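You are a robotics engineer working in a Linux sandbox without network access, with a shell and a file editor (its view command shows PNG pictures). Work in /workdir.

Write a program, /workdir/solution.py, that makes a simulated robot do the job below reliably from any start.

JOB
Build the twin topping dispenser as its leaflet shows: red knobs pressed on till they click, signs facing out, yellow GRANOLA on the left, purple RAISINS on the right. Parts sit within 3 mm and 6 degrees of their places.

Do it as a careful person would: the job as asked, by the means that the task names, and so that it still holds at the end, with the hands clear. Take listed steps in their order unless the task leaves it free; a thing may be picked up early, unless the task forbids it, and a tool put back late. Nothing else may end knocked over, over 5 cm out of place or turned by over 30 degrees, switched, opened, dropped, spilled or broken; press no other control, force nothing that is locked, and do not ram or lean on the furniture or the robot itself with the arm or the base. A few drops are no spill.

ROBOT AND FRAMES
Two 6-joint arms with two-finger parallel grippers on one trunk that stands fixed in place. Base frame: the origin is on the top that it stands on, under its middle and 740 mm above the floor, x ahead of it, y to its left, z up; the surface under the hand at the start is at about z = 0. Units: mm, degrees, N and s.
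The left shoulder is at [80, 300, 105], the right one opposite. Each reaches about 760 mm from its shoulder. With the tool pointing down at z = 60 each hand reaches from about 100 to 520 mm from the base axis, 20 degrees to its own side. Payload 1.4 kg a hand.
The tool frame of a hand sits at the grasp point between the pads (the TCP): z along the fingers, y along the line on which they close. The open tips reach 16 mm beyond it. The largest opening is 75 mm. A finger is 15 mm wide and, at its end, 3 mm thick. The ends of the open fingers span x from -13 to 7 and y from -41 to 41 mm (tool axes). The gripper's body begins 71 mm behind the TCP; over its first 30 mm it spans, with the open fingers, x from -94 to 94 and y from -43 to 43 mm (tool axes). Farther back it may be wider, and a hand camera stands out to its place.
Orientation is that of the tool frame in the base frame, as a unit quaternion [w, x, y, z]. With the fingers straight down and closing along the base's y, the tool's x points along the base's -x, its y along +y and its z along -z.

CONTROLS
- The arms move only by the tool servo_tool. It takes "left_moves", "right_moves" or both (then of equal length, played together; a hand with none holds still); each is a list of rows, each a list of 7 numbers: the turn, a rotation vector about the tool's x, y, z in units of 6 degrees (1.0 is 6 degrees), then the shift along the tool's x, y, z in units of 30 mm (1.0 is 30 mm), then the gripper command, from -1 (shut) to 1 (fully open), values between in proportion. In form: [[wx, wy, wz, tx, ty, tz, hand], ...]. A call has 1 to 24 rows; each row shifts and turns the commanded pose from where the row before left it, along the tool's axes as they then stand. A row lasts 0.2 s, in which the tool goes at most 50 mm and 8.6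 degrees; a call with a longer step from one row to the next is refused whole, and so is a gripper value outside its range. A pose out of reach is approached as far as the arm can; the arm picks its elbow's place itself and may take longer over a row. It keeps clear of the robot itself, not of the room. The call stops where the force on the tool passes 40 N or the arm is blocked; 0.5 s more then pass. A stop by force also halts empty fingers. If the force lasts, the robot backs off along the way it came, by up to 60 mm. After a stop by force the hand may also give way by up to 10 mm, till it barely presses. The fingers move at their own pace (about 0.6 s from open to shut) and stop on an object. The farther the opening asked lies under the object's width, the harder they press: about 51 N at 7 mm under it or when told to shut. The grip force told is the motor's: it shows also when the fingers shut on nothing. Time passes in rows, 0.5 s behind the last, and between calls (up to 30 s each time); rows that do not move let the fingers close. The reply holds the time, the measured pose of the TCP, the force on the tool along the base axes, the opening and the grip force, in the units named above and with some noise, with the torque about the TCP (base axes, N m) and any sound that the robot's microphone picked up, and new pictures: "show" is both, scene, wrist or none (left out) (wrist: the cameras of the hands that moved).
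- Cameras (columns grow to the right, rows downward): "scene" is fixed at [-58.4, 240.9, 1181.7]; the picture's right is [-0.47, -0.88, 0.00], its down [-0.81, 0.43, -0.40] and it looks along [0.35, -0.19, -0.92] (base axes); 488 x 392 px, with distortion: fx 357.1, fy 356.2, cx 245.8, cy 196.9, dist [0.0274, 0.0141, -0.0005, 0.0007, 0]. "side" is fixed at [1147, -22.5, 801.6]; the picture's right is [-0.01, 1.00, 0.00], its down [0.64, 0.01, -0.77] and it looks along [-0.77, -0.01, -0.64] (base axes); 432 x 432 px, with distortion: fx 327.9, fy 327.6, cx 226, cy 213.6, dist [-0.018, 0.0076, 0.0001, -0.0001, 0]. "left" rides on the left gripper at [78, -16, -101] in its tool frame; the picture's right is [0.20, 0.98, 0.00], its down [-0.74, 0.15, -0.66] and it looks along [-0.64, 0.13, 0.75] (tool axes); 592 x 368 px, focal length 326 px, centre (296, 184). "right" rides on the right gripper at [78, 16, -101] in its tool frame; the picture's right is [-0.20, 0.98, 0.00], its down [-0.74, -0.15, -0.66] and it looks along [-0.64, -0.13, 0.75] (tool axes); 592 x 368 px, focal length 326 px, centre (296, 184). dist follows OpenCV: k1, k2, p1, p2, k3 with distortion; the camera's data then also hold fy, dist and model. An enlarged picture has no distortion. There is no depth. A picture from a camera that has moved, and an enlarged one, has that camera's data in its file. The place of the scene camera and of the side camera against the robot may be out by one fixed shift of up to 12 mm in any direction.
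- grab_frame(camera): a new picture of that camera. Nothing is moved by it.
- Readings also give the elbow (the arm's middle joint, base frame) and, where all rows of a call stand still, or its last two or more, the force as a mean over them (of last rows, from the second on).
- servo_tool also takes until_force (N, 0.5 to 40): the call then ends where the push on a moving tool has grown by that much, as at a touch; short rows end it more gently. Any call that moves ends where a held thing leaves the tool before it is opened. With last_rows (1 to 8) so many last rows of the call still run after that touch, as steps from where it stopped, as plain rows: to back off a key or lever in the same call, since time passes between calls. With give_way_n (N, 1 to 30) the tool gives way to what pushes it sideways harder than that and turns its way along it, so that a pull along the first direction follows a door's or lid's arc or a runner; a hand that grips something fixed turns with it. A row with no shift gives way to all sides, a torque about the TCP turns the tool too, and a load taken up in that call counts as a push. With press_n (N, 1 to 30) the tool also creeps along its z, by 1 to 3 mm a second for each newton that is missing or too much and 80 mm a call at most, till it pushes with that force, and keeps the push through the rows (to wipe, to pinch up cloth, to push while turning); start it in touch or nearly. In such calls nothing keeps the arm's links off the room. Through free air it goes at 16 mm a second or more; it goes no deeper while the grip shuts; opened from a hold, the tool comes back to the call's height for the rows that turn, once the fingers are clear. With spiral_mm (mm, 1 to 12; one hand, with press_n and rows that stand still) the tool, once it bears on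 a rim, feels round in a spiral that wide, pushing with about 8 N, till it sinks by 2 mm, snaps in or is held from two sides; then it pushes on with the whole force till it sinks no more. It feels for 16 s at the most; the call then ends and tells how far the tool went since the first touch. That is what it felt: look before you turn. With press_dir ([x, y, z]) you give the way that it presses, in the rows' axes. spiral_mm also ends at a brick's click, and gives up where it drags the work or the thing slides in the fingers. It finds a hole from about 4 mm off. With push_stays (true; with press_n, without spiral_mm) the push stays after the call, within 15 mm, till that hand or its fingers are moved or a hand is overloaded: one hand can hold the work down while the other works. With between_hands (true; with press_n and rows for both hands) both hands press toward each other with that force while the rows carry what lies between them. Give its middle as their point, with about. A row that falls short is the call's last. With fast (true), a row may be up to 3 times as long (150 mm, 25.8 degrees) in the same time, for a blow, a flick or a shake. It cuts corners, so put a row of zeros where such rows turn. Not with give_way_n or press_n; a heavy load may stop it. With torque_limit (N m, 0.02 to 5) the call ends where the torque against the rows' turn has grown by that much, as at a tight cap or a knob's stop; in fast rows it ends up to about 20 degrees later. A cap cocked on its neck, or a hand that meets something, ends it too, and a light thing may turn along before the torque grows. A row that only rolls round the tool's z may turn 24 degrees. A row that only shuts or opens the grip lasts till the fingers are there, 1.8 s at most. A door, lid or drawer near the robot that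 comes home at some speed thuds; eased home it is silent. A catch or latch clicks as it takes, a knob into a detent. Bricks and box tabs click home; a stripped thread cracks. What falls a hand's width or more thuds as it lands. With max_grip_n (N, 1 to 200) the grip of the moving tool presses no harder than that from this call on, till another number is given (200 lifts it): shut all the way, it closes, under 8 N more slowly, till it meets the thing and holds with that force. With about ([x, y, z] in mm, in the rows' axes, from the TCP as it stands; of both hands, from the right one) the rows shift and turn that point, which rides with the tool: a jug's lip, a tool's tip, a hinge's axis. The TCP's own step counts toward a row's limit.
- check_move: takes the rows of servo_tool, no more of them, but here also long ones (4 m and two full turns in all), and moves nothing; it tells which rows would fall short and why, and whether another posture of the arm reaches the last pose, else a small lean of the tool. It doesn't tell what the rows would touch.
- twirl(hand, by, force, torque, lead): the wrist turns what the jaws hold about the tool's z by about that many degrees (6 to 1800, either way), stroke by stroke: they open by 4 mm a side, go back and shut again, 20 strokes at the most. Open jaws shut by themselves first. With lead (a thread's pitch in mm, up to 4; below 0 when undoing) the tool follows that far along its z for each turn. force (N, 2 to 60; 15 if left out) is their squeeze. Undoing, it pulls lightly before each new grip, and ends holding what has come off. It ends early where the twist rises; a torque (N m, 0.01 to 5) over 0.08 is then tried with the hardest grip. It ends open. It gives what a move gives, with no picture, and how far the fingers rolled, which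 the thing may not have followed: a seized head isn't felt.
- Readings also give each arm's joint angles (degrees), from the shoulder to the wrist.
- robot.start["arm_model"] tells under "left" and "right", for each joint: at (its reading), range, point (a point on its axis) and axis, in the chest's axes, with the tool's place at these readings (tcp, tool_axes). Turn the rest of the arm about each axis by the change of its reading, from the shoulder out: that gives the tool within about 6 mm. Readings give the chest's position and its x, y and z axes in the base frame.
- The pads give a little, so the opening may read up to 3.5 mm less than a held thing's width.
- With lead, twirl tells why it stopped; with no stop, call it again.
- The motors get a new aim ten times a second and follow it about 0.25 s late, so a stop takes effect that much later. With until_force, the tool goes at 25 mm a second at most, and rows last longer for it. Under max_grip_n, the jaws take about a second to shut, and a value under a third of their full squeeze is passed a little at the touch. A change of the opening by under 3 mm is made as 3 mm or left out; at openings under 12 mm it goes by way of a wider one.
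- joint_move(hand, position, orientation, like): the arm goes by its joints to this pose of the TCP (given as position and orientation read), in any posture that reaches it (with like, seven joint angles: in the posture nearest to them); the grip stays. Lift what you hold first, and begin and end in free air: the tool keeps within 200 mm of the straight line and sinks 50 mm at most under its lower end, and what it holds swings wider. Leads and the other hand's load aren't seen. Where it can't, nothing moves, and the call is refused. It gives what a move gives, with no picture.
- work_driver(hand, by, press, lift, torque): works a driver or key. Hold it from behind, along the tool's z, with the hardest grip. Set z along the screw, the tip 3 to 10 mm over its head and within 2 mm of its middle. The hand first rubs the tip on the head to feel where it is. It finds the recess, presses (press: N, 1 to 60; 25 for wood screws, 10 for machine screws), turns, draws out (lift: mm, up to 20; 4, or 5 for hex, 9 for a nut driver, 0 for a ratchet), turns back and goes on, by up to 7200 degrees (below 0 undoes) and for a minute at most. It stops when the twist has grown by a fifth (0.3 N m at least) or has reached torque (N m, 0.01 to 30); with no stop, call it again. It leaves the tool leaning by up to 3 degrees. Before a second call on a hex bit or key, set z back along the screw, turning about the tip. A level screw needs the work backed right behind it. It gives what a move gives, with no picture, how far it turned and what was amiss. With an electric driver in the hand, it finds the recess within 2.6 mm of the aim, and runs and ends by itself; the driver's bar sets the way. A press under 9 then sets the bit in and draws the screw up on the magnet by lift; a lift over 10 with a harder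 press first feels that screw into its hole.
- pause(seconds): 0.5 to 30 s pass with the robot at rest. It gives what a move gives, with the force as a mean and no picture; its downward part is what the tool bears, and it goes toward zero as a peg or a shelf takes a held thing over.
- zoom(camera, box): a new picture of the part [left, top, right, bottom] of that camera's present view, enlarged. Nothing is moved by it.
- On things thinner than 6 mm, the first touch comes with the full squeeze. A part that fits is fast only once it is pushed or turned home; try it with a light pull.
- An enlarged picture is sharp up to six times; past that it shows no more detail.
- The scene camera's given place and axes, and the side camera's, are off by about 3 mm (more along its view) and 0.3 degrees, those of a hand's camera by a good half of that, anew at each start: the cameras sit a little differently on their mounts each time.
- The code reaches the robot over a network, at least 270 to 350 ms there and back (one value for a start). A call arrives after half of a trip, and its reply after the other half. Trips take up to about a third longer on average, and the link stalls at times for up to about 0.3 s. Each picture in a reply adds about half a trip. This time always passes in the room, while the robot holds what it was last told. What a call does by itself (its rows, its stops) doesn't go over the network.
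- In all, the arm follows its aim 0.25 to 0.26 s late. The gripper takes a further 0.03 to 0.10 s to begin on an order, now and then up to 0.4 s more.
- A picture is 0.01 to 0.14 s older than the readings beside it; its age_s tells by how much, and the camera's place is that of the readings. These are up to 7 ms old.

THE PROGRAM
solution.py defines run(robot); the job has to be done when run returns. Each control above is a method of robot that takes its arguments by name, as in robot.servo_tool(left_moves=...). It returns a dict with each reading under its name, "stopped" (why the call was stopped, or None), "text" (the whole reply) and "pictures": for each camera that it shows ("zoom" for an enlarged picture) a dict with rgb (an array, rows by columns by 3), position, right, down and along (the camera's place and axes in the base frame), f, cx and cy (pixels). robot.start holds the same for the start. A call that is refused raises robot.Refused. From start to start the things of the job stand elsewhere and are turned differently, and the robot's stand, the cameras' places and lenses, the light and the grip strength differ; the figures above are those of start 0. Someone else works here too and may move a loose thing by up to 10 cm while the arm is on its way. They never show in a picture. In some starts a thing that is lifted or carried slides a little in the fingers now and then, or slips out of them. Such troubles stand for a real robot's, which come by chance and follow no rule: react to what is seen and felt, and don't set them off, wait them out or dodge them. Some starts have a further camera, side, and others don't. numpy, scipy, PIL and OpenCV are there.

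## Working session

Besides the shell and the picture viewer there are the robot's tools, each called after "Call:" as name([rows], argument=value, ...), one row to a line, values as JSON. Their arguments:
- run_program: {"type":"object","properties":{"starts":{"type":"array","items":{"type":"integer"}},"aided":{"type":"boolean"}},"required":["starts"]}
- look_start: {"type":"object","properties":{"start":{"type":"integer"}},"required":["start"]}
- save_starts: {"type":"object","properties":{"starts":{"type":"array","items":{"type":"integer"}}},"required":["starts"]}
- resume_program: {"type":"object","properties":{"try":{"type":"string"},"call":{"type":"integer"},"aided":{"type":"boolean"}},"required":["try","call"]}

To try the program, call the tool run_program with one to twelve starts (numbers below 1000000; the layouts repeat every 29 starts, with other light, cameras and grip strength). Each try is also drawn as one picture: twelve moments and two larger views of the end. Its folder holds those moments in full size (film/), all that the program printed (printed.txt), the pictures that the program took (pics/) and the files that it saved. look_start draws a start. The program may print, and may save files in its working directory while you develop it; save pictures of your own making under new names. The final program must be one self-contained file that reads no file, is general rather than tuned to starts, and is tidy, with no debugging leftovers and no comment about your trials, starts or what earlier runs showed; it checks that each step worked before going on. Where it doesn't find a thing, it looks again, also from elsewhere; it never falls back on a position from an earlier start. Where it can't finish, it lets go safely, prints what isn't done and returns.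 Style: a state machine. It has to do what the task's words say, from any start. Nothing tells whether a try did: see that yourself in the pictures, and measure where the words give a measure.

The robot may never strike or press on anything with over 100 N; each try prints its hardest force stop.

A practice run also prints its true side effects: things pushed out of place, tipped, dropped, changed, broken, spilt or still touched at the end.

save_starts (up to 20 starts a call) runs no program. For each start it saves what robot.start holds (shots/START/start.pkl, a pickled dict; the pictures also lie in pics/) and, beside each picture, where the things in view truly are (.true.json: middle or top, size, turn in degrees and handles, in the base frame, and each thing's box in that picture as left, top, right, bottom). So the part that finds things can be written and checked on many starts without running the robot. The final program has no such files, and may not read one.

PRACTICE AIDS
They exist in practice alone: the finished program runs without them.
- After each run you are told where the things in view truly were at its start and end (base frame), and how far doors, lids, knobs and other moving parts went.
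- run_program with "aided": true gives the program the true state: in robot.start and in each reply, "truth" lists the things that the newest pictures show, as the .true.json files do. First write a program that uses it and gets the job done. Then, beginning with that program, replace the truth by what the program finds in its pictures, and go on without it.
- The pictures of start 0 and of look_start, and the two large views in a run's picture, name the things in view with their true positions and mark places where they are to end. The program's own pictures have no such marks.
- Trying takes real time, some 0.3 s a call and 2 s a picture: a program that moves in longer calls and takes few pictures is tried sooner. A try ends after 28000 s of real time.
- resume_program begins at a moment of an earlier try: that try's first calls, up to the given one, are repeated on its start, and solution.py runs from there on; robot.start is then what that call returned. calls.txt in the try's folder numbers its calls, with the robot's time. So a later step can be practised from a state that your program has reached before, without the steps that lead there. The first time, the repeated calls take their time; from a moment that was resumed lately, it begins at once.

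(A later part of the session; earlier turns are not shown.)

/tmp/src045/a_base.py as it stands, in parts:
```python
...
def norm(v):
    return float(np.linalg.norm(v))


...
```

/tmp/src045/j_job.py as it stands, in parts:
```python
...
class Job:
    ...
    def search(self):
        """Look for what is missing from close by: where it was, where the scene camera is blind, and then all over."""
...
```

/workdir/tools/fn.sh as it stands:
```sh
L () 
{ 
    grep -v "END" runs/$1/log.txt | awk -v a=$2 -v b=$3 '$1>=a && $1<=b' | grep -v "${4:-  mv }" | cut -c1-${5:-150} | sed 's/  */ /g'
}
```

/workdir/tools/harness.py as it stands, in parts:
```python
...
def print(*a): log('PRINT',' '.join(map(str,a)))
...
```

```bash
cd /workdir; . tools/fn.sh; L 045_start119 841 1225 "XXXX" 170 | grep -v "^[0-9.]* c[0-9]* mv .* lag \[ *-\?[0-2]\.[0-9] *-\?[0-2]\.[0-9] *-\?[0-2]\.[0-9] *-\?[0-2]\.[0-9] *-\?[0-2]\.[0-9] *-\?[0-2]\.[0-9]\]" | head -170
```

```text
 841.6 c489 mv l n5 lag [-0.1 0.1 -0.0 0.1 -0.4 1.0] F [ 0.3 0.3 -0.5] gap 34.3
 841.6 c489 == inspect wheel left st 0 cost 1.1 w 26 [ 0.0 0.0 44.0] [0.0 0.0 3.0] cpu 144
 841.6 c491 CHANGE [ 0.4 46.1 0.0 0.4 -0.0 -0.2]
 841.6 c491 look104 le+ri 0.6s d [ 0.1 -1.2 0.0 -1.0 -0.2 0.1] *290/0.28 sta 190/0.60
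 841.6 c491 proof whe 309/0.56
 841.6 c491 PRINT wheel 0: [ 0.5 -0.0 -0.1 -0.6 -0.1 -0.2] TRUE [-0.6 -0. -0.6] yaw 0 tilt 90
 841.6 c491 == choose cpu 145
 841.6 c493 == approach knob left st 0 cost 0.5 w 41 [ 0.0 -32.0 0.0] [ 0.0 -4.0 0.0] cpu 171
 872.9 c494 mv l n10 lag [-0.0 -0.0 -0.1 -0.4 0.0 0.2] F [ 2.6 -1.5 1.8] gap 58.3
 872.9 c495 look105 le 0.2s d [-0.0 -0.0 -0.0 0.0 0.0 0.0] *0/0.00 sta 40/0.58
 872.9 c497 look106 le+ri+si 0.5s d [-0.0 0.0 -0.2 0.1 0.1 0.0] *112/0.63 sta 39/0.58
 878.2 c498 mv l n12 lag [-0.5 -0.0 -0.3 -0.0 -0.9 0.9] F [-0.7 -0.3 0.4] gap 58.3
 878.2 c499 look107 le 0.1s d [ 0.0 0.0 -0.2 -0.0 0.0 -0.0] *56/0.55 
 878.2 c499 == grasp knob left st 0 cost 0.5 w 41 [ 0.0 -32.0 0.0] [ 0.0 -4.0 0.0] cpu 172
 880.2 c500 mv l n3 lag [ 0.1 0.0 0.1 0.0 -0.5 0.2] F [-0.7 -0.6 1.2] gap 58.3
 881.8 c501 mv l n4 lag [-0.2 0.2 -0.1 1.3 -0.3 0.3] F [-0.8 -0.3 0.4] gap 58.3
 882.9 c502 mv l n1 lag [-0.2 -0.2 0.0 -0.1 -0.0 -0.5] F [-2.1 1.0 0.3] gap 58.3
 883.9 c503 mv l n1 lag [ 0.0 -0.1 -0.0 0.1 -0.1 -0.4] F [ 1.0 -0.6 1.4] gap 40.9
 885.6 c504 mv l n4 lag [-0.1 -0.4 0.1 0.2 -0.2 -1.7] F [ 0.2 -0.3 -2.4] gap 40.9
 885.6 c504 == carry knob left st 0 cost 0.5 w 42 [ 0.0 -32.0 0.0] [ 0.0 -4.0 0.0] cpu 172
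 885.6 c505 look108 le 0.1s d [ 0.1 0.1 -0.1 -0.4 0.5 0.4] *59/0.54 
 889.8 c507 mv r n10 lag [ 0.8 -0.1 -0.1 -0.1 2.2 2.5] F [-0.1 -1.3 -2.9] gap 66.2
 892.9 c508 mv l n11 lag [-0.2 -0.1 0.1 0.3 0.2 -0.5] F [-1.4 -0.2 -1.5] gap 40.9
 892.9 c509 look109 le 0.3s d [ 0.3 0.2 -0.1 -0.0 0.1 0.1] *59/0.52 sta 129/0.43
 897.7 c510 mv l n16 lag [ 0.3 0.4 -0.0 -0.7 0.4 -0.6] F [ 2.6 -0.3 0.8] gap 40.9
 897.7 c510 == line_up knob left st 0 cost 0.4 w 42 [ 0.0 -32.0 0.0] [ 0.0 -4.0 0.0] cpu 173
 898.8 c511 mv l n1 lag [-0.0 -0.0 0.2 -1.0 0.6 0.7] F [-0.3 -0.5 -1.6] gap 40.9
 898.8 c514 look110 le+si+ri 0.7s d [-1.1 0.0 -0.3 0.0 -0.5 0.1] *188/0.55 sta 379/0.57
 898.8 c514 miss [ 0.0 -32.0 0.0] 0.34 [ 0.4 0.0 -1.0 0.4 0.7 0.2] Terr [-0.4 -0.4 -0.1] tilt 90/90 yaw -0/-1
 898.8 c514 == line_up knob left st 0 cost 0.4 w 42 [ 0.0 -32.0 0.0] [ 0.0 -4.0 0.0] cpu 174
 902.9 c515 mv l n5 lag [ 0.3 0.2 0.2 0.2 0.9 -0.5] F [0.4 0.5 1.1] gap 40.9
 903.9 c516 mv l n1 lag [-0.1 -0.0 -0.0 0.1 0.1 -0.1] F [ 0.2 -0.2 -0.3] gap 40.9
 903.9 c519 look111 le+si+ri 0.7s d [-0.1 0.0 -0.3 0.0 -0.0 0.1] *182/0.54 sta 402/0.58
 903.9 c519 miss [ 0.0 -18.0 0.0] 0.62 [-0.1 0.0 0.1 -0.8 -1.2 0.4] Terr [-0.8 -0.3 -0.3] tilt 89/90 yaw 1/-1
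 907.2 c520 mv l n1 lag [-0.3 -0.0 0.1 -0.6 -0.1 1.0] F [2.1 3.1 0.4] gap 40.9
 908.2 c521 mv l n1 lag [ 0.0 -0.0 -0.1 -0.4 -0.1 -0.3] F [2.7 1.2 0.1] gap 40.9
 908.2 c524 look112 le+si+ri 0.6s d [ 0.0 0.0 -0.3 -0.1 0.1 0.1] *182/0.53 sta 397/0.58
 908.2 c524 miss [ 0.0 -18.0 0.0] 0.94 [ 0.1 0.0 0.3 -0.7 -0.2 1.2] Terr [-0.9 -0.3 -0.1] tilt 90/90 yaw 0/-1
 911.4 c525 mv l n1 lag [-0.2 -0.0 -0.2 -0.1 -0.3 -0.1] F [-1.5 -0.2 -2.0] gap 40.9
 911.4 c528 look113 le+si+ri 0.6s d [ 0.1 0.0 -0.2 -0.0 0.0 -0.1] *183/0.54 sta 403/0.58
 911.4 c528 miss [ 0.0 -18.0 0.0] 0.25 [-0.1 0.0 0.1 0.2 -0.3 0.3] Terr [-0.7 -0.2 -0.2] tilt 90/90 yaw 1/-1
 911.4 c528 == insert knob left st 0 cost 0.4 w 42 [ 0.0 -32.0 0.0] [ 0.0 -4.0 0.0] cpu 176
 915.0 c529 mv l n4 lag [-0.0 0.2 -0.0 -0.0 -0.6 -0.9] F [0.6 0.5 0.0] gap 40.9
 916.5 c530 mv l n3 lag [-0.3 -0.6 -0.6 -0.0 -3.4 0.6] F [-3.0 5.3 3.0] gap 40.9
 917.5 c531 mv l n1 lag [-0.3 -0.6 -0.8 0.2 -3.1 0.5] F [-3.0 7.2 3.1] gap 40.9
 918.5 c532 mv l n1 lag [ 0.2 0.6 0.7 0.8 3.1 -0.7] F [-1.2 -0.3 0.2] gap 40.9
 919.5 c533 mv l n1 lag [ 0.2 0.2 0.6 -0.3 2.1 -0.7] F [-1.4 0.0 -3.2] gap 40.9
 919.5 c533 == brace knob left st 0 cost 0.4 w 42 [ 0.0 -32.0 0.0] [ 0.0 -4.0 0.0] cpu 176
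 925.2 c535 mv r n16 lag [-0.5 0.3 0.1 -0.7 0.3 -0.9] F [2.0 0.8 0.5] gap 0.0
 925.2 c536 look114 ri 0.3s d [ 0.0 -0.0 -0.0 -0.0 0.0 -0.0] *112/0.67 whe 56/0.33
 927.8 c537 mv r n5 lag [-0.1 -0.2 0.1 -0.2 -0.2 -1.4] F [-1.2 -1.1 1.0] gap 0.0
 930.4 c539 mv r n7 lag [ -6.1 5.5 -2.3 -5.8 -11.7 -40.9] F [ 0.8 -0.1 7.9] gap 0.0
 933.3 c541 mv r n9 lag [-15.3 12.0 -5.1 -22.2 -31.9 -94.5] F [-0.3 -1.4 18.8] gap 0.0
 936.1 c543 mv r n8 lag [ -22.6 16.3 -6.4 -40.8 -52.3 -126.3] F [ 1.7 -0.1 24.5] gap 0.0
 936.1 c543 == press knob left st 0 cost 0.4 w 42 [ 0.0 -32.0 0.0] [ 0.0 -4.0 0.0] cpu 178
 938.1 c545 mv l n4 lag [-0.3 2.1 -0.8 -7.8 -2.2 -4.7] F [1.0 1.1 2.1] gap 40.9
 940.1 c547 mv l n4 lag [ -1.5 4.4 -3.2 -18.0 -8.2 -8.2] F [2.0 4.9 2.6] gap 40.9
 941.9 c549 mv l n3 lag [ -1.8 5.3 -4.5 -23.1 -11.5 -10.7] F [1.7 8.0 4.6] gap 40.9
 943.6 c551 mv l n3 lag [ -2.6 6.6 -5.8 -29.0 -15.2 -12.1] F [ 1.5 11.9 7.1] gap 40.9
 945.4 c553 mv l n3 lag [ -3.3 7.8 -7.1 -34.8 -18.0 -13.5] F [ 0.2 13.8 8.1] gap 40.9
 948.9 c555 HEARD heard: snap
 948.9 c555 mv l n12 lag [ -3.8 9.6 -8.0 -41.1 -19.7 -15.9] F [ 2.6 14.2 7.1] gap 40.9
 950.9 c556 mv l n6 lag [ 0.4 0.6 0.5 -1.7 1.5 -3.3] F [-3.2 -2.8 -3.9] gap 40.9
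 953.9 c557 mv r n11 lag [-0.2 0.1 -0.3 -0.5 -0.6 -2.4] F [-1.7 -1.6 -0.6] gap 0.0
 955.8 c558 mv r n5 lag [ 0.1 -0.3 0.2 -2.1 0.7 0.4] F [0.4 1.2 1.2] gap 0.0
 955.8 c558 == leave_knob knob left st 0 cost 0.4 w 42 [ 0.0 -32.0 0.0] [ 0.0 -4.0 0.0] cpu 178
 955.8 c561 look115 le+ri+si 0.6s d [ 0.1 -0.2 -0.1 0.2 -0.0 0.2] *108/0.53 sta 381/0.59 whe 183/0.25 hou 183/0.32 hop 46/0.29
 959.1 c562 mv l n2 lag [ 0.1 -0.0 0.5 1.1 1.4 -0.9] F [ 0.1 1.4 -1.3] gap 40.9
 960.7 c563 mv l n1 lag [ 0.2 -0.2 -0.0 -0.3 0.3 0.6] F [ 0.2 -0.5 2.4] gap 51.0
 962.9 c564 mv l n7 lag [-0.0 -0.2 0.2 0.3 -0.2 -1.1] F [ 0.1 -1.0 0.2] gap 51.0
 962.9 c564 == choose cpu 179
 977.3 c565 mv l n21 lag [-0.2 0.1 0.1 -0.1 -1.0 -0.5] F [ 0.1 -2.0 -4.1] gap 51.0
 977.3 c567 == approach knob right st 1 relay cost 4.3 w 41 [ 0.0 0.0 20.0] [0.0 0.0 0.0] cpu 188
 981.4 c568 mv r n13 lag [-0.2 0.0 -0.4 -0.3 -1.3 -2.0] F [ 0.0 1.1 -0.5] gap 0.0
 985.2 c569 mv r n15 lag [-0.1 -0.0 0.1 -0.3 1.0 -0.2] F [1.1 0.3 1.0] gap 58.7
 985.2 c570 look116 ri 0.2s d [-0.0 0.0 -0.0 -0.0 -0.0 0.0] *0/0.00 sta 39/0.56
 985.2 c572 look117 ri+si+sc 0.3s d [-0.0 -0.0 -0.4 -0.1 0.1 0.0] *100/0.52 sta 39/0.56
 990.0 c573 mv r n10 lag [-0.1 -0.5 -0.1 1.6 0.5 -0.0] F [-3.4 -2.1 -0.9] gap 58.7
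 990.0 c574 look118 ri 0.1s d [ 0.0 0.0 -0.2 -0.0 -0.0 0.0] *57/0.46 
 990.0 c574 == grasp knob right st 1 relay cost 4.3 w 41 [ 0.0 0.0 20.0] [0.0 0.0 0.0] cpu 189
 992.1 c575 mv r n3 lag [ 0.0 -0.1 0.0 0.9 0.5 0.7] F [-2.2 -0.7 1.4] gap 58.7
 993.7 c576 mv r n4 lag [-0.1 0.1 0.2 1.3 0.3 -0.7] F [-0.7 0.2 0.2] gap 58.7
 994.8 c577 mv r n1 lag [-0.2 -0.1 -0.0 -1.0 -0.3 0.5] F [-1.9 -0.2 0.7] gap 58.7
 995.8 c578 mv r n1 lag [ 0.1 -0.2 0.0 1.5 -0.0 0.5] F [-0.9 -0.8 0.0] gap 58.7
 997.3 c579 mv r n1 lag [-0.2 0.4 -0.1 -1.1 0.3 -1.2] F [ 2.5 0.7 -0.5] gap 40.7
 998.9 c580 mv r n4 lag [ 0.4 -0.3 -0.0 -0.5 -0.8 -0.5] F [ 0.4 -0.1 0.2] gap 40.7
 998.9 c580 == carry knob right st 1 relay cost 4.3 w 42 [ 0.0 0.0 20.0] [0.0 0.0 0.0] cpu 189
 998.9 c581 look119 ri 0.1s d [0.1 0.6 0.1 1.2 1.2 0.7] *62/0.48 
1016.4 c583 mv r n23 lag [-0.8 0.3 0.1 0.3 -2.6 -4.3] F [0.5 1.6 1.7] gap 40.5
1017.5 c584 mv r n1 lag [ 0.9 -0.2 0.1 0.3 2.3 5.9] F [1.0 4.0 1.0] gap 40.5
1017.5 c585 look120 ri 0.2s d [ 0.1 0.2 0.0 -0.1 0.1 0.1] *59/0.47 
1020.7 c586 mv r n9 lag [ 0.1 -0.1 0.2 0.5 3.4 0.3] F [1.8 7.7 0.0] gap 40.5
1020.7 c586 == set_down knob right st 1 relay cost 4.3 w 42 [ 0.0 0.0 20.0] [0.0 0.0 0.0] cpu 201
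1022.0 c588 look121 ri 0.2s d [ 0.1 0.2 0.0 -0.1 0.0 -0.0] *60/0.52 
1028.6 c592 mv r n5 lag [ 0.7 -0.3 -0.0 -0.7 1.6 4.7] F [0.5 0.6 0.0] gap 51.5
1028.6 c593 look122 ri 0.2s d [ 1.9 1.9 1.5 2.2 -2.1 -0.1] *65/0.48 
1028.6 c593 == choose cpu 201
1040.2 c597 == approach knob left st 1 cost 0.2 w 41 [ 0.0 -32.0 0.0] [ 0.0 -4.0 0.0] cpu 203
1044.8 c599 look123 le 0.1s d [-0.0 -0.0 -0.0 -0.0 0.0 0.0] *0/0.00 
1044.8 c601 CHANGE [ 1.7 1.7 1.3 -0.3 0.0 0.4]
1044.8 c601 look124 le+sc+si 0.5s d [ 1.5 1.5 1.2 -0.3 -0.3 0.8] *100/0.43 sta 251/0.47
1050.0 c603 look125 le 0.2s d [ 0.1 0.1 0.1 -0.0 0.1 -0.1] *60/0.48 sta 29/0.46
1050.0 c603 == grasp knob left st 1 cost 0.2 w 41 [ 0.0 -32.0 0.0] [ 0.0 -4.0 0.0] cpu 205
1057.2 c607 == carry knob left st 1 cost 0.2 w 42 [ 0.0 -32.0 0.0] [ 0.0 -4.0 0.0] cpu 205
1057.2 c608 look126 le 0.2s d [ 0.4 -0.0 0.0 0.0 0.1 -0.3] *61/0.56 sta 28/0.61
1068.6 c612 look127 le 0.2s d [ 0.0 -0.1 0.1 -0.0 -0.0 -0.1] *61/0.54 sta 34/0.47 pan 27/0.35
1076.6 c614 == line_up knob left st 1 cost 0.1 w 42 [ 0.0 -32.0 0.0] [ 0.0 -4.0 0.0] cpu 207
1077.6 c618 look128 le+ri+si 0.7s d [ 0.3 -0.5 -0.3 0.5 0.3 0.8] *155/0.44 sta 372/0.48 pan 83/0.32
1077.6 c618 miss [ 0.0 -32.0 0.0] 0.92 [ 0.3 0.0 0.4 0.2 -1.1 1.2] T?
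1077.6 c618 == line_up knob left st 1 cost 0.1 w 42 [ 0.0 -32.0 0.0] [ 0.0 -4.0 0.0] cpu 208
1083.4 c624 look129 le+ri+si 0.7s d [ 0.1 0.1 -0.2 -0.1 0.1 0.2] *149/0.46 sta 458/0.46 pan 84/0.32
1083.4 c624 miss [ 0.0 -18.0 0.0] 0.18 [0.1 0.0 0.3 0.1 0.5 0.1] T?
1083.4 c624 == insert knob left st 1 cost 0.1 w 42 [ 0.0 -32.0 0.0] [ 0.0 -4.0 0.0] cpu 209
1088.8 c626 == brace knob left st 1 cost 0.1 w 42 [ 0.0 -32.0 0.0] [ 0.0 -4.0 0.0] cpu 209
1094.4 c630 look130 ri 0.3s d [-0.0 0.0 0.1 -0.0 -0.0 0.0] *161/0.63 
1099.5 c633 mv r n6 lag [ -5.3 3.7 -2.2 -5.8 -8.3 -27.5] F [-1.4 0.2 8.3] gap 0.0
1102.1 c635 mv r n7 lag [-12.5 7.1 -5.1 -12.3 -22.7 -64.3] F [ 0.3 0.3 16.3] gap 0.0
1104.6 c637 mv r n7 lag [-19.1 10.1 -6.6 -23.2 -38.2 -89.3] F [ 1.6 0.9 24.4] gap 0.0
1104.6 c637 == press knob left st 1 cost 0.1 w 42 [ 0.0 -32.0 0.0] [ 0.0 -4.0 0.0] cpu 210
1106.8 c639 mv l n5 lag [ -4.7 -1.3 -0.4 6.2 -18.3 3.4] F [-0.8 4.3 0.0] gap 40.3
1108.8 c641 mv l n4 lag [ -8.3 -1.9 -1.6 10.2 -34.1 7.9] F [-0.5 10.0 4.4] gap 40.3
1110.7 c643 mv l n4 lag [-11.2 -2.2 -2.2 13.1 -46.7 10.0] F [-0.1 10.1 7.6] gap 40.3
1112.4 c645 mv l n3 lag [-13.8 -2.8 -2.9 16.0 -57.3 13.5] F [-1.9 13.9 7.3] gap 40.3
1114.4 c647 mv l n4 lag [-16.3 -3.5 -3.5 18.9 -67.8 17.8] F [ 0.0 15.2 8.5] gap 40.3
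1118.2 c649 HEARD heard: snap
1118.2 c649 mv l n13 lag [-18.8 -4.3 -4.6 21.0 -78.0 22.5] F [ 0.7 17.6 11.0] gap 40.3
1125.2 c652 == leave_knob knob left st 1 cost 0.1 w 42 [ 0.0 -32.0 0.0] [ 0.0 -4.0 0.0] cpu 210
1125.2 c654 look131 le+si 0.6s d [-0.2 0.2 0.0 0.0 -0.1 0.1] *76/0.48 sta 480/0.44 pan 89/0.35
1131.5 c657 == choose cpu 211
1159.2 c661 == approach hopper left st 0 cost 2.0 w 2 [ 0.0 0.0 34.0] [0.0 0.0 0.0] cpu 232
1167.4 c664 look132 le 0.1s d [-0.0 0.0 0.0 -0.1 -0.0 0.0] *58/0.32 
1167.4 c665 look133 le+si 0.2s d [ 0.0 0.0 0.1 0.4 -0.0 0.0] *769/0.41 
1171.5 c667 look134 le 0.1s d [-0.0 0.0 0.0 -0.0 -0.0 0.0] *623/0.22 
1171.5 c669 look135 le+si+sc 0.3s d [-0.0 0.0 0.0 0.0 -0.2 0.0] *1472/0.33 
1171.5 c669 == grasp hopper left st 0 cost 2.0 w 2 [ 0.0 0.0 34.0] [0.0 0.0 0.0] cpu 233
1181.2 c675 mv l n4 lag [-0.0 -0.4 -0.1 0.1 0.1 4.5] F [ 0.2 0.1 -2.7] gap 2.4
1181.2 c675 == carry hopper left st 0 cost 2.0 w 4 [ 0.0 0.0 34.0] [0.0 0.0 0.0] cpu 233
1181.2 c676 look136 le 0.2s d [ 0.0 0.1 0.0 -0.2 0.3 0.8] *837/0.26 
1193.6 c680 look137 le 0.3s d [ 0.1 -0.1 0.0 0.1 0.1 -0.1] *838/0.31 
1197.2 c681 == line_up hopper left st 0 cost 1.4 w 4 [ 0.0 0.0 34.0] [0.0 0.0 0.0] cpu 235
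1198.2 c685 look138 le+ri+sc 0.8s d [0.0 0.1 0.0 0.0 0.1 0.0] *2726/0.42 sta 216/0.46 whe 52/0.36
1198.2 c685 miss [ 0.0 0.0 34.0] 1.68 [ 0.1 0.3 0.0 -0.1 -3.3 2.1] Terr [-1.1 -0.3 -0.2] tilt 0/3 yaw -0/-0
1198.2 c685 == line_up hopper left st 0 cost 1.4 w 4 [ 0.0 0.0 34.0] [0.0 0.0 0.0] cpu 237
1205.1 c691 look139 le+ri+sc 1.1s d [ 0.1 0.1 -0.0 0.1 0.1 0.0] *2781/0.42 sta 219/0.46 hou 44/0.26 cov 29/0.33
1205.1 c691 miss [ 0.0 0.0 11.5] 1.10 [ 0.3 0.2 -0.2 -0.6 2.1 1.7] Terr [-0.4 -0.6 -0.4] tilt 1/3 yaw -0/-0
1209.4 c695 look140 le+ri+sc 1.0s d [ 0.0 -0.0 -0.0 0.1 0.1 0.0] *2778/0.40 sta 217/0.47 cov 30/0.31
1209.4 c695 miss [ 0.0 0.0 11.5] 0.60 [ 0.0 -0.2 -0.2 1.1 -0.3 0.4] Terr [-0.7 -0.5 -1.1] tilt 1/3 yaw -0/-1
1209.4 c695 == insert hopper left st 0 cost 1.4 w 4 [ 0.0 0.0 34.0] [0.0 0.0 0.0] cpu 241
1217.5 c699 == release hopper left st 0 cost 1.4 w 4 [ 0.0 0.0 34.0] [0.0 0.0 0.0] cpu 241
1220.6 c701 == inspect hopper left st 0 cost 1.4 w 4 [ 0.0 0.0 34.0] [0.0 0.0 0.0] cpu 241
1220.6 c704 look141 le+ri+si 1.6s d [ 1.3 -1.4 -0.4 -0.4 -0.8 0.2] *2674/0.39 sta 139/0.58
1220.6 c704 proof hop 2674/0.39
1220.6 c704 PRINT hopper 0: [ 1.3 -1.4 -0.1 -0.6 -0.7 0.1] TRUE [-3.5 -4.5 -1.6] yaw 0 tilt 2
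1220.6 c704 == choose cpu 242
```

```bash
cd /workdir; cat src/c_models.py src/g_kinds.py
```

```text
# ---------------------------------------------------------------- the things of the job
# In its own frame each stands as in the finished dispenser, with the front toward -y.

STATIONS = (-66.0, 66.0)
ALONG_Y = turn(X, 90)
BOTH_SIDES = (mirror(1), mirror(-1))


def corner_plates(shape, foot, tip, bevel, **how):
    """Eight bevelled plates that take the corners of a housing between them."""
    outline = [(30, foot), (32.5, foot), (32.5, tip), (32.2, tip), (30, bevel)]
    at = how.pop("at", np.eye(4))
    for quarter, side in itertools.product(turns(Z, 4), BOTH_SIDES):
        shape.piece(prism(outline, 1, (18.8, 32.5)), at @ quarter @ side, **how)


def stand_shape():
    s = Shape("dark")
    s.box((-130, 130), (-78, 78), (0, 9))
    s.box((-130, 130), (52, 60), (9, 77))
    s.box((-130, 130), (-36, 60), (77, 85))
    for x in STATIONS:
        at = shift(x, 0, 0)
        s.lathe([(24, 85), (23.15, 85), (23.15, 77)], at)
        s.box((-36, 36), (36, 50), (9, 17.3), at=at)
        for side in BOTH_SIDES:
            s.piece(prism([(41.7, 50), (46.7, 50), (46.7, -62), (45.7, -62), (41.7, -50.5)], 2, (9, 15)), at @ side)
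        corner_plates(s, 85, 108, 104.8, at=at)
    return s.finish()


def pan_shape():
    s, stretch = Shape("green"), (33.1, 47.6)
    s.box((-37.5, 37.5), (-52, 52), (0.1, 2.3), edges=False)
    s.ring([(4.9, 1), (6.4, 1), (6.9, 2.1), (6.9, 14.8), (6.3, 15.7), (5.4, 15.7), (4.9, 14.8)], 8, stretch)
    s.lathe([(0, 0), (5, 0), (6, 0.27), (6.73, 1), (7, 2), (7, 14.8), (6.84, 15.4), (6.4, 15.84), (5.8, 16), (5.2, 15.84),
             (4.76, 15.4), (4.6, 14.8), (4.6, 2.7), (0, 2.4)], None, 16, stretch)
    s.box((-13.6, 13.6), (-70.3, -54.4), (6, 21.5))
    return s.finish()


def chute_shape():
    s = Shape("dark")
    s.lathe([(18.5, 0), (21.7, 0), (21.7, 27.6), (28.5, 27.6), (28.5, 38), (25.2, 38), (18.5, 27.5), (18.5, 0)])
    s.ring([(19.3, 0), (21.6, 0), (21.6, 27.6), (19.3, 27.6)])
    s.ring([(19.3, 27.6), (28.4, 27.6), (28.4, 38), (26.2, 38)])
    return s.finish()


def housing_shape():
    s = Shape("white")
    for half in turns(Z, 2):
        s.box((26, 29), (-29, 29), (0, 40), at=half)
        s.box((-5.5, 5.5), (26, 29), (0, 27.2), at=half)
        for side in BOTH_SIDES:
            s.piece(prism([(26, 0), (26, 40), (7.3, 40), (5.5, 36.8), (5.5, 0)], 1, (26, 29)), half @ side)
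    return s.finish()


def wheel_shape():
    s = Shape("orange")
    s.lathe([(0, -31.5), (3.8, -31.5), (5, -30), (5, -24.6), (8.9, -24.6), (8.9, 24.6), (5, 24.6), (5, 51),
             (3.8, 52.5), (0, 52.5)], ALONG_Y)
    s.rod(8.9, (-24.6, 24.6), ALONG_Y)
    s.rod(5, (-30, 51), ALONG_Y, tinted=False)
    for sixth in turns(Y, 6):
        s.box((8.5, 22.9), (-22, 22), (-1, 1), at=sixth)
    return s.finish()


def knob_shape():
    s = Shape("red")
    s.lathe([(0, 0), (11.7, 0), (11.7, 16), (20.4, 16), (20.4, 27.3), (19, 29), (0, 29)])
    s.rod(11.7, (0, 16))
    s.rod(20.2, (16, 27.3))
    s.rod(18.8, (27.3, 29))
    return s.finish()


def hopper_shape():
    s = Shape("clear")
    funnel = np.array([(a - d, b * (a - d), z) for a, z in ((29, 27.7), (48, 49.5)) for d in (0, 2.5) for b in (-1, 1)])
    for quarter in turns(Z, 4):
        s.box((45.5, 48), (-48, 45.5), (49.5, 106), at=quarter, clear=True)
        s.piece(funnel, quarter, clear=True)
        s.box((26.5, 29), (-29, 26.5), (7.8, 27.7), at=quarter, clear=True, tinted=False)
        s.box((29, 32.5), (-32.5, 29), (11.7, 16.2), at=quarter, tinted=False)
    corner_plates(s, 12, 0, 3, tinted=False)
    s.box((-30, 30), (-55.8, -48), (64.4, 67.4), tinted=False)
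    for side in BOTH_SIDES:
        s.box((26.7, 30), (-54, -48), (67.4, 92.3), at=side, tinted=False)
        s.box((21.6, 30), (-55.8, -54), (67.4, 92.3), at=side, tinted=False)
    return s.finish()


def sign_shape(tint):
    s = Shape(tint)
    s.box((-25, 25), (-2, 2), (0, 36))
    return s.finish()


def cover_shape():
    s = Shape("dark")
    s.box((-48, 48), (-48, 48), (7, 10.2))
    s.box((-42.7, 42.7), (-42.7, 42.7), (0, 7))
    s.lathe([(12.7, 10.2), (11.7, 10.2), (11.7, 29), (10.4, 31), (0, 31)])
    s.rod(11.7, (10.2, 29))
    return s.finish()


def rack_shape():
    s = Shape("dark")
    s.box((-34.5, 34.5), (-42, 42), (0, 3.6))
    for y, side in itertools.product((-26, 26), (1, -1)):
        rail = [(2.5, 3.6), (6.7, 3.6), (6.7, 13.2), (3.8, 13.2), (2.5, 11.3)]
        s.piece(prism(rail, 0, (-28.8, 28.8)), shift(0, y, 0) @ mirror(1, side))
    return s.finish()


def leaflet_shape():
    s = Shape("paper")
    s.box((-210, 210), (0, 2), (0, 297), at=turn(X, -30))
    s.piece(prism([(8, 0), (210, 0), (130, 205)], 0, (-140, 140)), edges=False, tinted=False)
    return s.finish()


def finger_shape():
    """A finger, somewhat enlarged, as it hides things from the hand's camera."""
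    s = Shape()
    tip = [(x, y, 17.5) for x in (-12, 9) for y in (-1.5, 6)]
    s.piece(np.array(tip + [(x, y, -60) for x in (-88, 12) for y in (-2, 32)], float))
    s.box((-100, 12), (-40, 32), (-72, -57))
    return s.finish()


# ---------------------------------------------------------------- how each kind of part is held and put in

PAD = np.array([-2.0, 0.0, 8.0])


def pinch(point, axis, width, cost=0.0, depth=PAD[2]):
    """Holds (tool pose in the part, width, cost) that close along an axis on a point, from all around that axis."""
    axis = unit(axis)
    first = unit(cross(axis, X if abs(axis[2]) > 0.9 else Z))
    frame = axes_pose(point, first, axis, cross(first, axis))
    return [(frame @ flip @ lean @ shift(-PAD[0], 0, -depth), width, cost) for flip in turns(Z, 2) for lean in turns(Y, 40)]


def pushes(point, lowest, cost):
    """Holds in which the fingertips, a little apart, stand before a point to push it along y."""
    finger = FINGER_BALLS + (0, NARROWEST / 2, 0, 0)
    holds = []
    for lean, side, roll in itertools.product(range(0, 61, 15), range(-60, 61, 20), turns(Z, 8)):
        tool = turn(X, 180 + lean) @ turn(Y, side) @ roll
        x, y, z, r = carry(tool, np.vstack([finger, finger * (1, -1, 1, 1)])).T
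        rise = lowest - (z - r).min()
        first = np.argmax(np.where(z + rise - r < 2 * point[2] - lowest, y + r, -np.inf))
        holds.append((moved(tool, (point[0] - x[first], point[1] - 1 - y[first] - r[first], rise)), 0.0, cost))
    return holds


def shallow(point, axis, width, face, cost):
    """Holds that close along an axis on a flat thing and reach almost through to its far face, at point."""
    holds = []
    for tool, _, _ in pinch(point, axis, width):
        tips = carry(tool, FINGER_BALLS * (1, 0, 1, 1))
        first = tips[np.argmin(tips[:, :3] @ face - tips[:, 3])]
        holds += [(moved(tool, point + first[3] * face - first[:3]), width, cost)] * int(tool[:3, 2] @ face < -0.75)
    return holds


def downward(heights, drops=(0,)):
    """Ways straight down, one for each height at which the part may be let go."""
    return [[(0, 0, h) for h in (*heights, drop)] for drop in drops]


SIGNS, BASES = ("granola", "raisins"), ("housing", "hopper")
HALF_TURN = turn(Z, 180)
LOOKALIKES = {"stand": [HALF_TURN], "pan": [HALF_TURN], "housing": [turn(Z, 90)], "wheel": [HALF_TURN],
              "hopper": list(turns(Z, 4)[1:])}
UPSIDE_DOWN = {"housing": [hinged((0, 0, 20), axis, 180) for axis in (X, unit(X + Y))]}

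PLAY = {"pan": (2.2, 7, 4), "chute": (1.5, 1.5, 5), "housing": (2, 2, 4), "wheel": (1.8, 1.4, 4), "knob": (1.3, 4, 1.3),
        "hopper": (2, 2, 4), "granola": (1.3, 2, 4), "raisins": (1.3, 2, 4), "cover": (2.4, 2.4, 4)}
THRUST = np.array([0, 1, -0.55])
FALLS = {"pan": [(182.9, 0)], "chute": [(180, 0), (76.2, 0)], "housing": [(180, 0), (90, 0), (0, 90)], "wheel": [(-58, 0)],
         "knob": [(61, 0), (180, 0)], "hopper": [(180, 0), (-90, 0), (0, 90), (0, -90), (96, 0)],
         "granola": [(90, 0), (-90, 0)], "raisins": [(90, 0), (-90, 0)], "cover": [(151, 0), (180, 0)]}
SPINS = {"chute": Z, "knob": Z, "wheel": Y}
WEIGHTS = {"hopper": 1.3, "granola": 0.1, "raisins": 0.1}
CLARITY = {"hopper": 0.64, "leaflet": 0.8}
LEANS = {"pan": hinged((0, 52, 0), X, -1.8), **dict.fromkeys(SIGNS, hinged((0, 2, 0), X, 4))}
MISFITS = {"pan": [shift(0, -4, 0), shift(0, -9, 0), shift(0, 3, 0) @ hinged((0, -52, 0), X, 4.4),
                   shift(3.5, 0, 0) @ hinged((-37, 0, 0), Y, -4.3), shift(-3.5, 0, 0) @ hinged((37, 0, 0), Y, 4.3)],
           "wheel": [shift(0, 0, 4), shift(0, 0, 9), turn(Y, 20), turn(Y, 40)],
           **dict.fromkeys(SIGNS, [shift(0, 0, 12), shift(0, 0, 25)])}


class Kind:
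    """Each way lists offsets from the seat: those where the part is lined up, one just inside the base part,
    and the one where it is let go."""

    def __init__(self, name, shape, symmetry=None, holds=(), seat=None, base=None, ways=()):
        self.name, self.shape, self.seat, self.base = name, shape, seat, base
        self.symmetry = np.eye(4)[None] if symmetry is None else symmetry
        self.looks = [np.eye(4)] + LOOKALIKES.get(name, [])
        self.misfits = [np.eye(4)] + MISFITS.get(name, [shift(0, 0, 4), shift(0, 0, 9)])
        self.weight, self.lean, self.clarity = WEIGHTS.get(name, 0.5), LEANS.get(name, np.eye(4)), CLARITY.get(name, 1)
        self.ways = np.array(ways, float)
        rests = [turn(X, a) @ turn(Y, b) for a, b in [(0, 0), *FALLS.get(name, [])]]
        self.rests = [moved(R, -Z * apply(R, shape.hull)[:, 2].min()) for R in rests]
        self.perches = self.rests[:2 if name == "knob" else 1]
        self.delivered = moved(self.rests[0], 4 * Z * (name in SIGNS))
        twins = {min(map(tuple, (self.symmetry @ hold[0] + 1e-4).round(1).reshape(-1, 16))): hold for hold in holds}
        self.holds = list(twins.values())
        self.play, self.spin = np.array(PLAY.get(name, (1, 1, 1))), SPINS.get(name, np.zeros(3))
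        self.pushes = [] if name != "pan" else pushes((0, shape.lower[1], 14), 8, 0) \
            + [h for x in (-28, 28) for h in pushes((x, -54.4, 14), 8, 4)]
        self.lead = shape.skin[shape.skin[:, 2] < 26]

    def period(self, rest):
        """The turn on the table after which the thing looks the same again."""
        return 360 / np.isclose((rest @ self.symmetry @ inv(rest))[:, 2, 2], 1).sum()

    def twin(self, pose, like):
        """Of the poses that look the same as this one, the one nearest to like."""
        twins = pose @ self.symmetry
        best = twins[np.argmax((twins[:, :3, :3] * like[:3, :3]).sum((1, 2)))]
        return best @ turn(self.spin * rotvec(inv(best) @ like))


def make_kinds():
    quarters = turns(Z, 4)[:, :3, :3]
    pan = pinch((0, -65.5, 16), X, 27.2, 0, 10) + pinch((0, 53.2, 13), Y, 2.4, 1, 10) \
        + [h for x in (-38.8, 38.8) for y in (0, -37) for h in pinch((x, y, 14), X, 2.4, 1 - y / 37, 10)] \
        + [h for x in (-24, 24) for h in pinch((x, -53.2, 13), Y, 2.4, 2, 10)]
    housing = pinch((0, 0, 28), X, 58) + pinch((0, 0, 22), Y, 58, 1) + pinch((27.5, 0, 33), X, 3, 4) \
        + [h for x in (-15, 15) for h in pinch((x, 27.5, 34), Y, 3, 6, 10)]
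    wheel = pinch((0, 0, 17), X, 24.6) + pinch((9.25, 0, 16), Y, 44, 2, 10) + pinch((0, -41, 0), X, 10, 1.5)
    hopper = [h for R in quarters for y in (-27, 0, 27) for h in pinch(R @ (46.75, y, 94), R @ X, 2.5, abs(y) / 15)]
    sign = pinch((0, 0, 33), Y, 4, 0.5, 11) + pinch((0, 0, 32), X, 50, 0, 11) \
        + [h for side in (1, -1) for h in shallow(np.array([0, -1.4 * side, 29]), X, 50, side * Y, 3)]
    cover = [h for a in range(0, 90, 18) for h in pinch((0, 0, 23), turn(Z, a)[:3, 0], 23.4, 0, 9)]
    along_wall = [[(0, -11, 42), (0, -0.2, 29), (0, -0.2, 20.5), (0, 0.6, drop)] for drop in (14, 17, 20)]
    signs = [Kind(name, sign_shape(tint), None, sign, shift(0, -50.7, 195), "hopper", along_wall)
             for name, tint in zip(SIGNS, ("yellow", "purple"))]
    under_shelf = [[(x, y, z), (0, short, z), (0, short, 10), (0, short, drop), (0, end, drop)]
                   for x, y in ((0, -87), (-120, -25), (120, -25)) for z in (18, 40)
                   for short, end, drop in ((-8, 1.5, 0.7), (-20, -17, 1.5))]
    kinds = [
        Kind("stand", stand_shape()), Kind("rack", rack_shape(), turns(Z, 2)), Kind("leaflet", leaflet_shape()),
        Kind("pan", pan_shape(), None, pan, shift(0, -18.7, 9.8), None, under_shelf),
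        Kind("chute", chute_shape(), turns(Z, 24), pinch((0, 0, 33), X, 57) + pinch((0, 0, 17), X, 43.4, 2), shift(0, 0, 57.4), None,
             downward((62, 31, 23), (0, 8, 12, 16))),
        Kind("housing", housing_shape(), turns(Z, 2), housing, shift(0, 0, 95.4), None, downward((32, 16, 6), (0, 3))),
        Kind("wheel", wheel_shape(), turns(Y, 6), wheel, shift(0, 0, 127.6), "housing", downward((44, 19.5, 7), (0, 3))),
        Kind("knob", knob_shape(), turns(Z, 24), pinch((0, 0, 22), X, 40.8) + pinch((0, 0, 22), X, 40.8, 5, 12),
             shift(0, -38.5, 127.6) @ ALONG_Y, "wheel", [[(0, -y, 0) for y in (32, 18, 9, 4)]]),
        Kind("hopper", hopper_shape(), None, hopper, shift(0, 0, 127.6), "housing", downward((34, 11.5, 2))),
        *signs,
        Kind("cover", cover_shape(), turns(Z, 4), cover, shift(0, 0, 226.6), "hopper", downward((24, 10, 3), (0, 2)))]
    return {kind.name: kind for kind in kinds}


STOCK = {"leaflet": 1, "stand": 1, "pan": 2, "wheel": 2, "knob": 2, "granola": 1, "raisins": 1, "rack": 1, "housing": 2,
         "cover": 2, "chute": 2, "hopper": 2}
STEPS = (("pan", "pan"), ("chute", "chute"), ("housing", "housing"), ("wheel", "wheel"), ("knob", "knob"),
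         ("hopper", "hopper"), SIGNS, ("cover", "cover"))


class Thing(Node):
    """A thing that lies on the table, rides in a hand, or sits at a station of the stand."""

    def __init__(self, kind, pose):
        super().__init__(pose, shape=kind.shape)
        self.kind, self.station, self.relays, self.looks, self.votes = kind, None, 0, kind.looks, 0
        self.handled = self.fell = self.tumbled = self.unread = self.proven = self.passed = self.stuck = self.fast = False

    def lie_at(self, pose):
        self.ride_on(None, pose)
        self.tumbled, self.unread = pose[2, 2] < 0.9, self.kind.name in SIGNS
        self.looks, self.votes = self.kind.looks + UPSIDE_DOWN.get(self.kind.name, []) * self.fell, 0

    def ride_on(self, parent, pose):
        self.parent = parent
        self.pose = pose

    @property
    def carried(self):
        return self.parent is not None and not isinstance(self.parent, Thing)

    @property
    def middle(self):
        return apply(self.pose, self.shape.middle)
```

View /workdir/runs/045_start119/film.png

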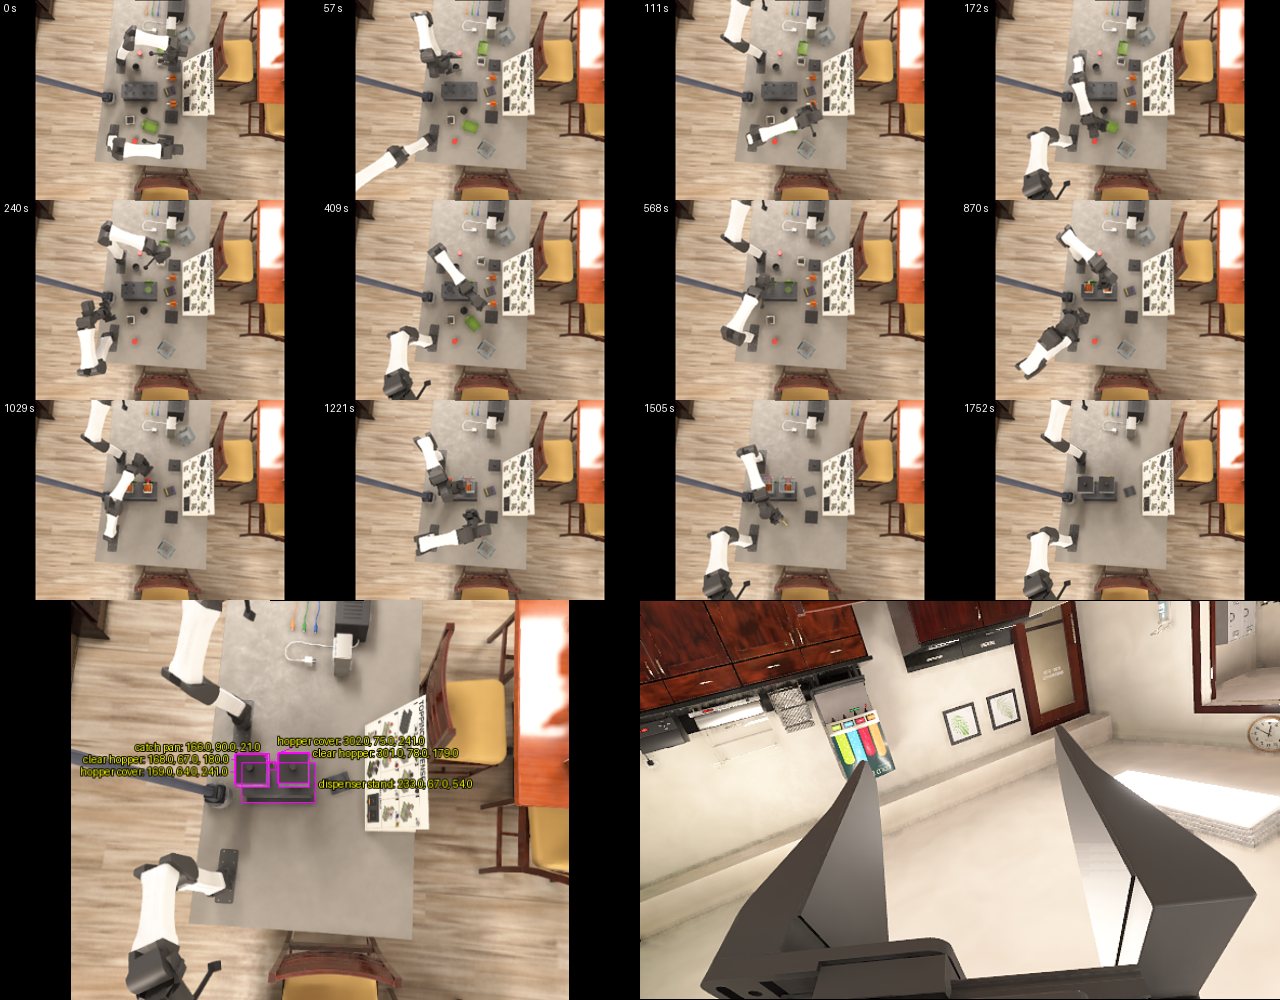

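```bash
cd /workdir; for f in runs/03[5-9]*/log.txt runs/04[0-35]*/log.txt; do grep "PRINT \(hopper\|cover\|granola\|raisins\) [01]:" $f | sed "s|^|$(basename $(dirname $f)) |"; done | python3 -c "
import sys,re,numpy as np
rows={}
for l in sys.stdin:
    m=re.search(r'^(\S+) .*PRINT (\w+) (\d): \[(.*?)\] TRUE \[(.*?)\] yaw (\S+) tilt (\S+)',l)
    if m: rows[m[1],m[2],m[3]]=(np.array(m[4].split(),float),np.array(m[5].split(),float),float(m[7]))
for k in ('hopper','cover','granola','raisins'):
    v=np.array([r[1] for a,r in rows.items() if a[1]==k]);n=np.linalg.norm(v,axis=1)
    print(k,len(v),v.mean(0).round(1),v.std(0).round(1),(n>3).sum(),(n>2.5).sum())
for a,r in rows.items():
    if np.linalg.norm(r[1])>3 or r[2]>=2 and a[1]=='hopper': print(a,r)
"
```

```text
hopper 139 [ 0.1 -0.6 -0.7] [1.1 1.1 1.6] 4 8
cover 134 [ 0.1 -0.1 -1. ] [1.  1.1 0.2] 4 6
granola 69 [-0.3 -0.1 -0.1] [1.3 1.2 0.3] 3 9
raisins 67 [-0.1  0.2  0. ] [1.3 0.8 0. ] 1 5
('035_start41', 'raisins', '1') (array([ 0.4,  0.2,  1.1, -1.2, -0.4, -0.2]), array([-3.1,  0.6,  0. ]), 0.0)
('035_start59', 'hopper', '1') (array([-0.5,  0.9,  0.2, -1.3,  2.3, -0.5]), array([  7.2,   5.6, -19.6]), 4.0)
('038_start53', 'hopper', '0') (array([ 1.3, -0. , -0.1, -0.6, -0.6,  0.2]), array([-0.7, -3.8, -0.6]), 2.0)
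('038_start53', 'granola', '0') (array([ 3. ,  0.8, -1.1, -1.4, -2.2, -1.1]), array([-2.4, -5. , -2. ]), 2.0)
('038_start53', 'cover', '0') (array([ 1.5, -0. , -0.3, -0.1, -1.7, -0.1]), array([-0.2, -4.6, -0.1]), 2.0)
('045_start119', 'hopper', '0') (array([ 1.3, -1.4, -0.1, -0.6, -0.7,  0.1]), array([-3.5, -4.5, -1.6]), 2.0)
('045_start119', 'granola', '0') (array([ 0.8, -1.5,  0.3,  0.4, -1. ,  0.7]), array([-4. , -4.7, -2. ]), 3.0)
('045_start119', 'cover', '0') (array([ 1.3, -1.4,  0.4, -0.1, -1.2,  0.1]), array([-3.3, -4.4, -1.1]), 2.0)
('045_start121', 'hopper', '0') (array([-0.2,  0. ,  0.2, -0.5, -0.7,  0.2]), array([-2.1, -2.9, -0.6]), 0.0)
('045_start126', 'granola', '0') (array([ 0. ,  0.3, -0.1,  0.9,  0.1, -0.4]), array([3.2, 1. , 0. ]), 0.0)
('045_start126', 'cover', '0') (array([-0.2, -0.1, -0.2,  1.1,  0.1, -0.2]), array([ 2.9,  0.8, -1.1]), 0.0)
('045_start127', 'cover', '0') (array([-0. ,  0. ,  0.1, -0.3, -1.4, -0.3]), array([ 0.1, -3.5, -1.1]), 0.0)
```

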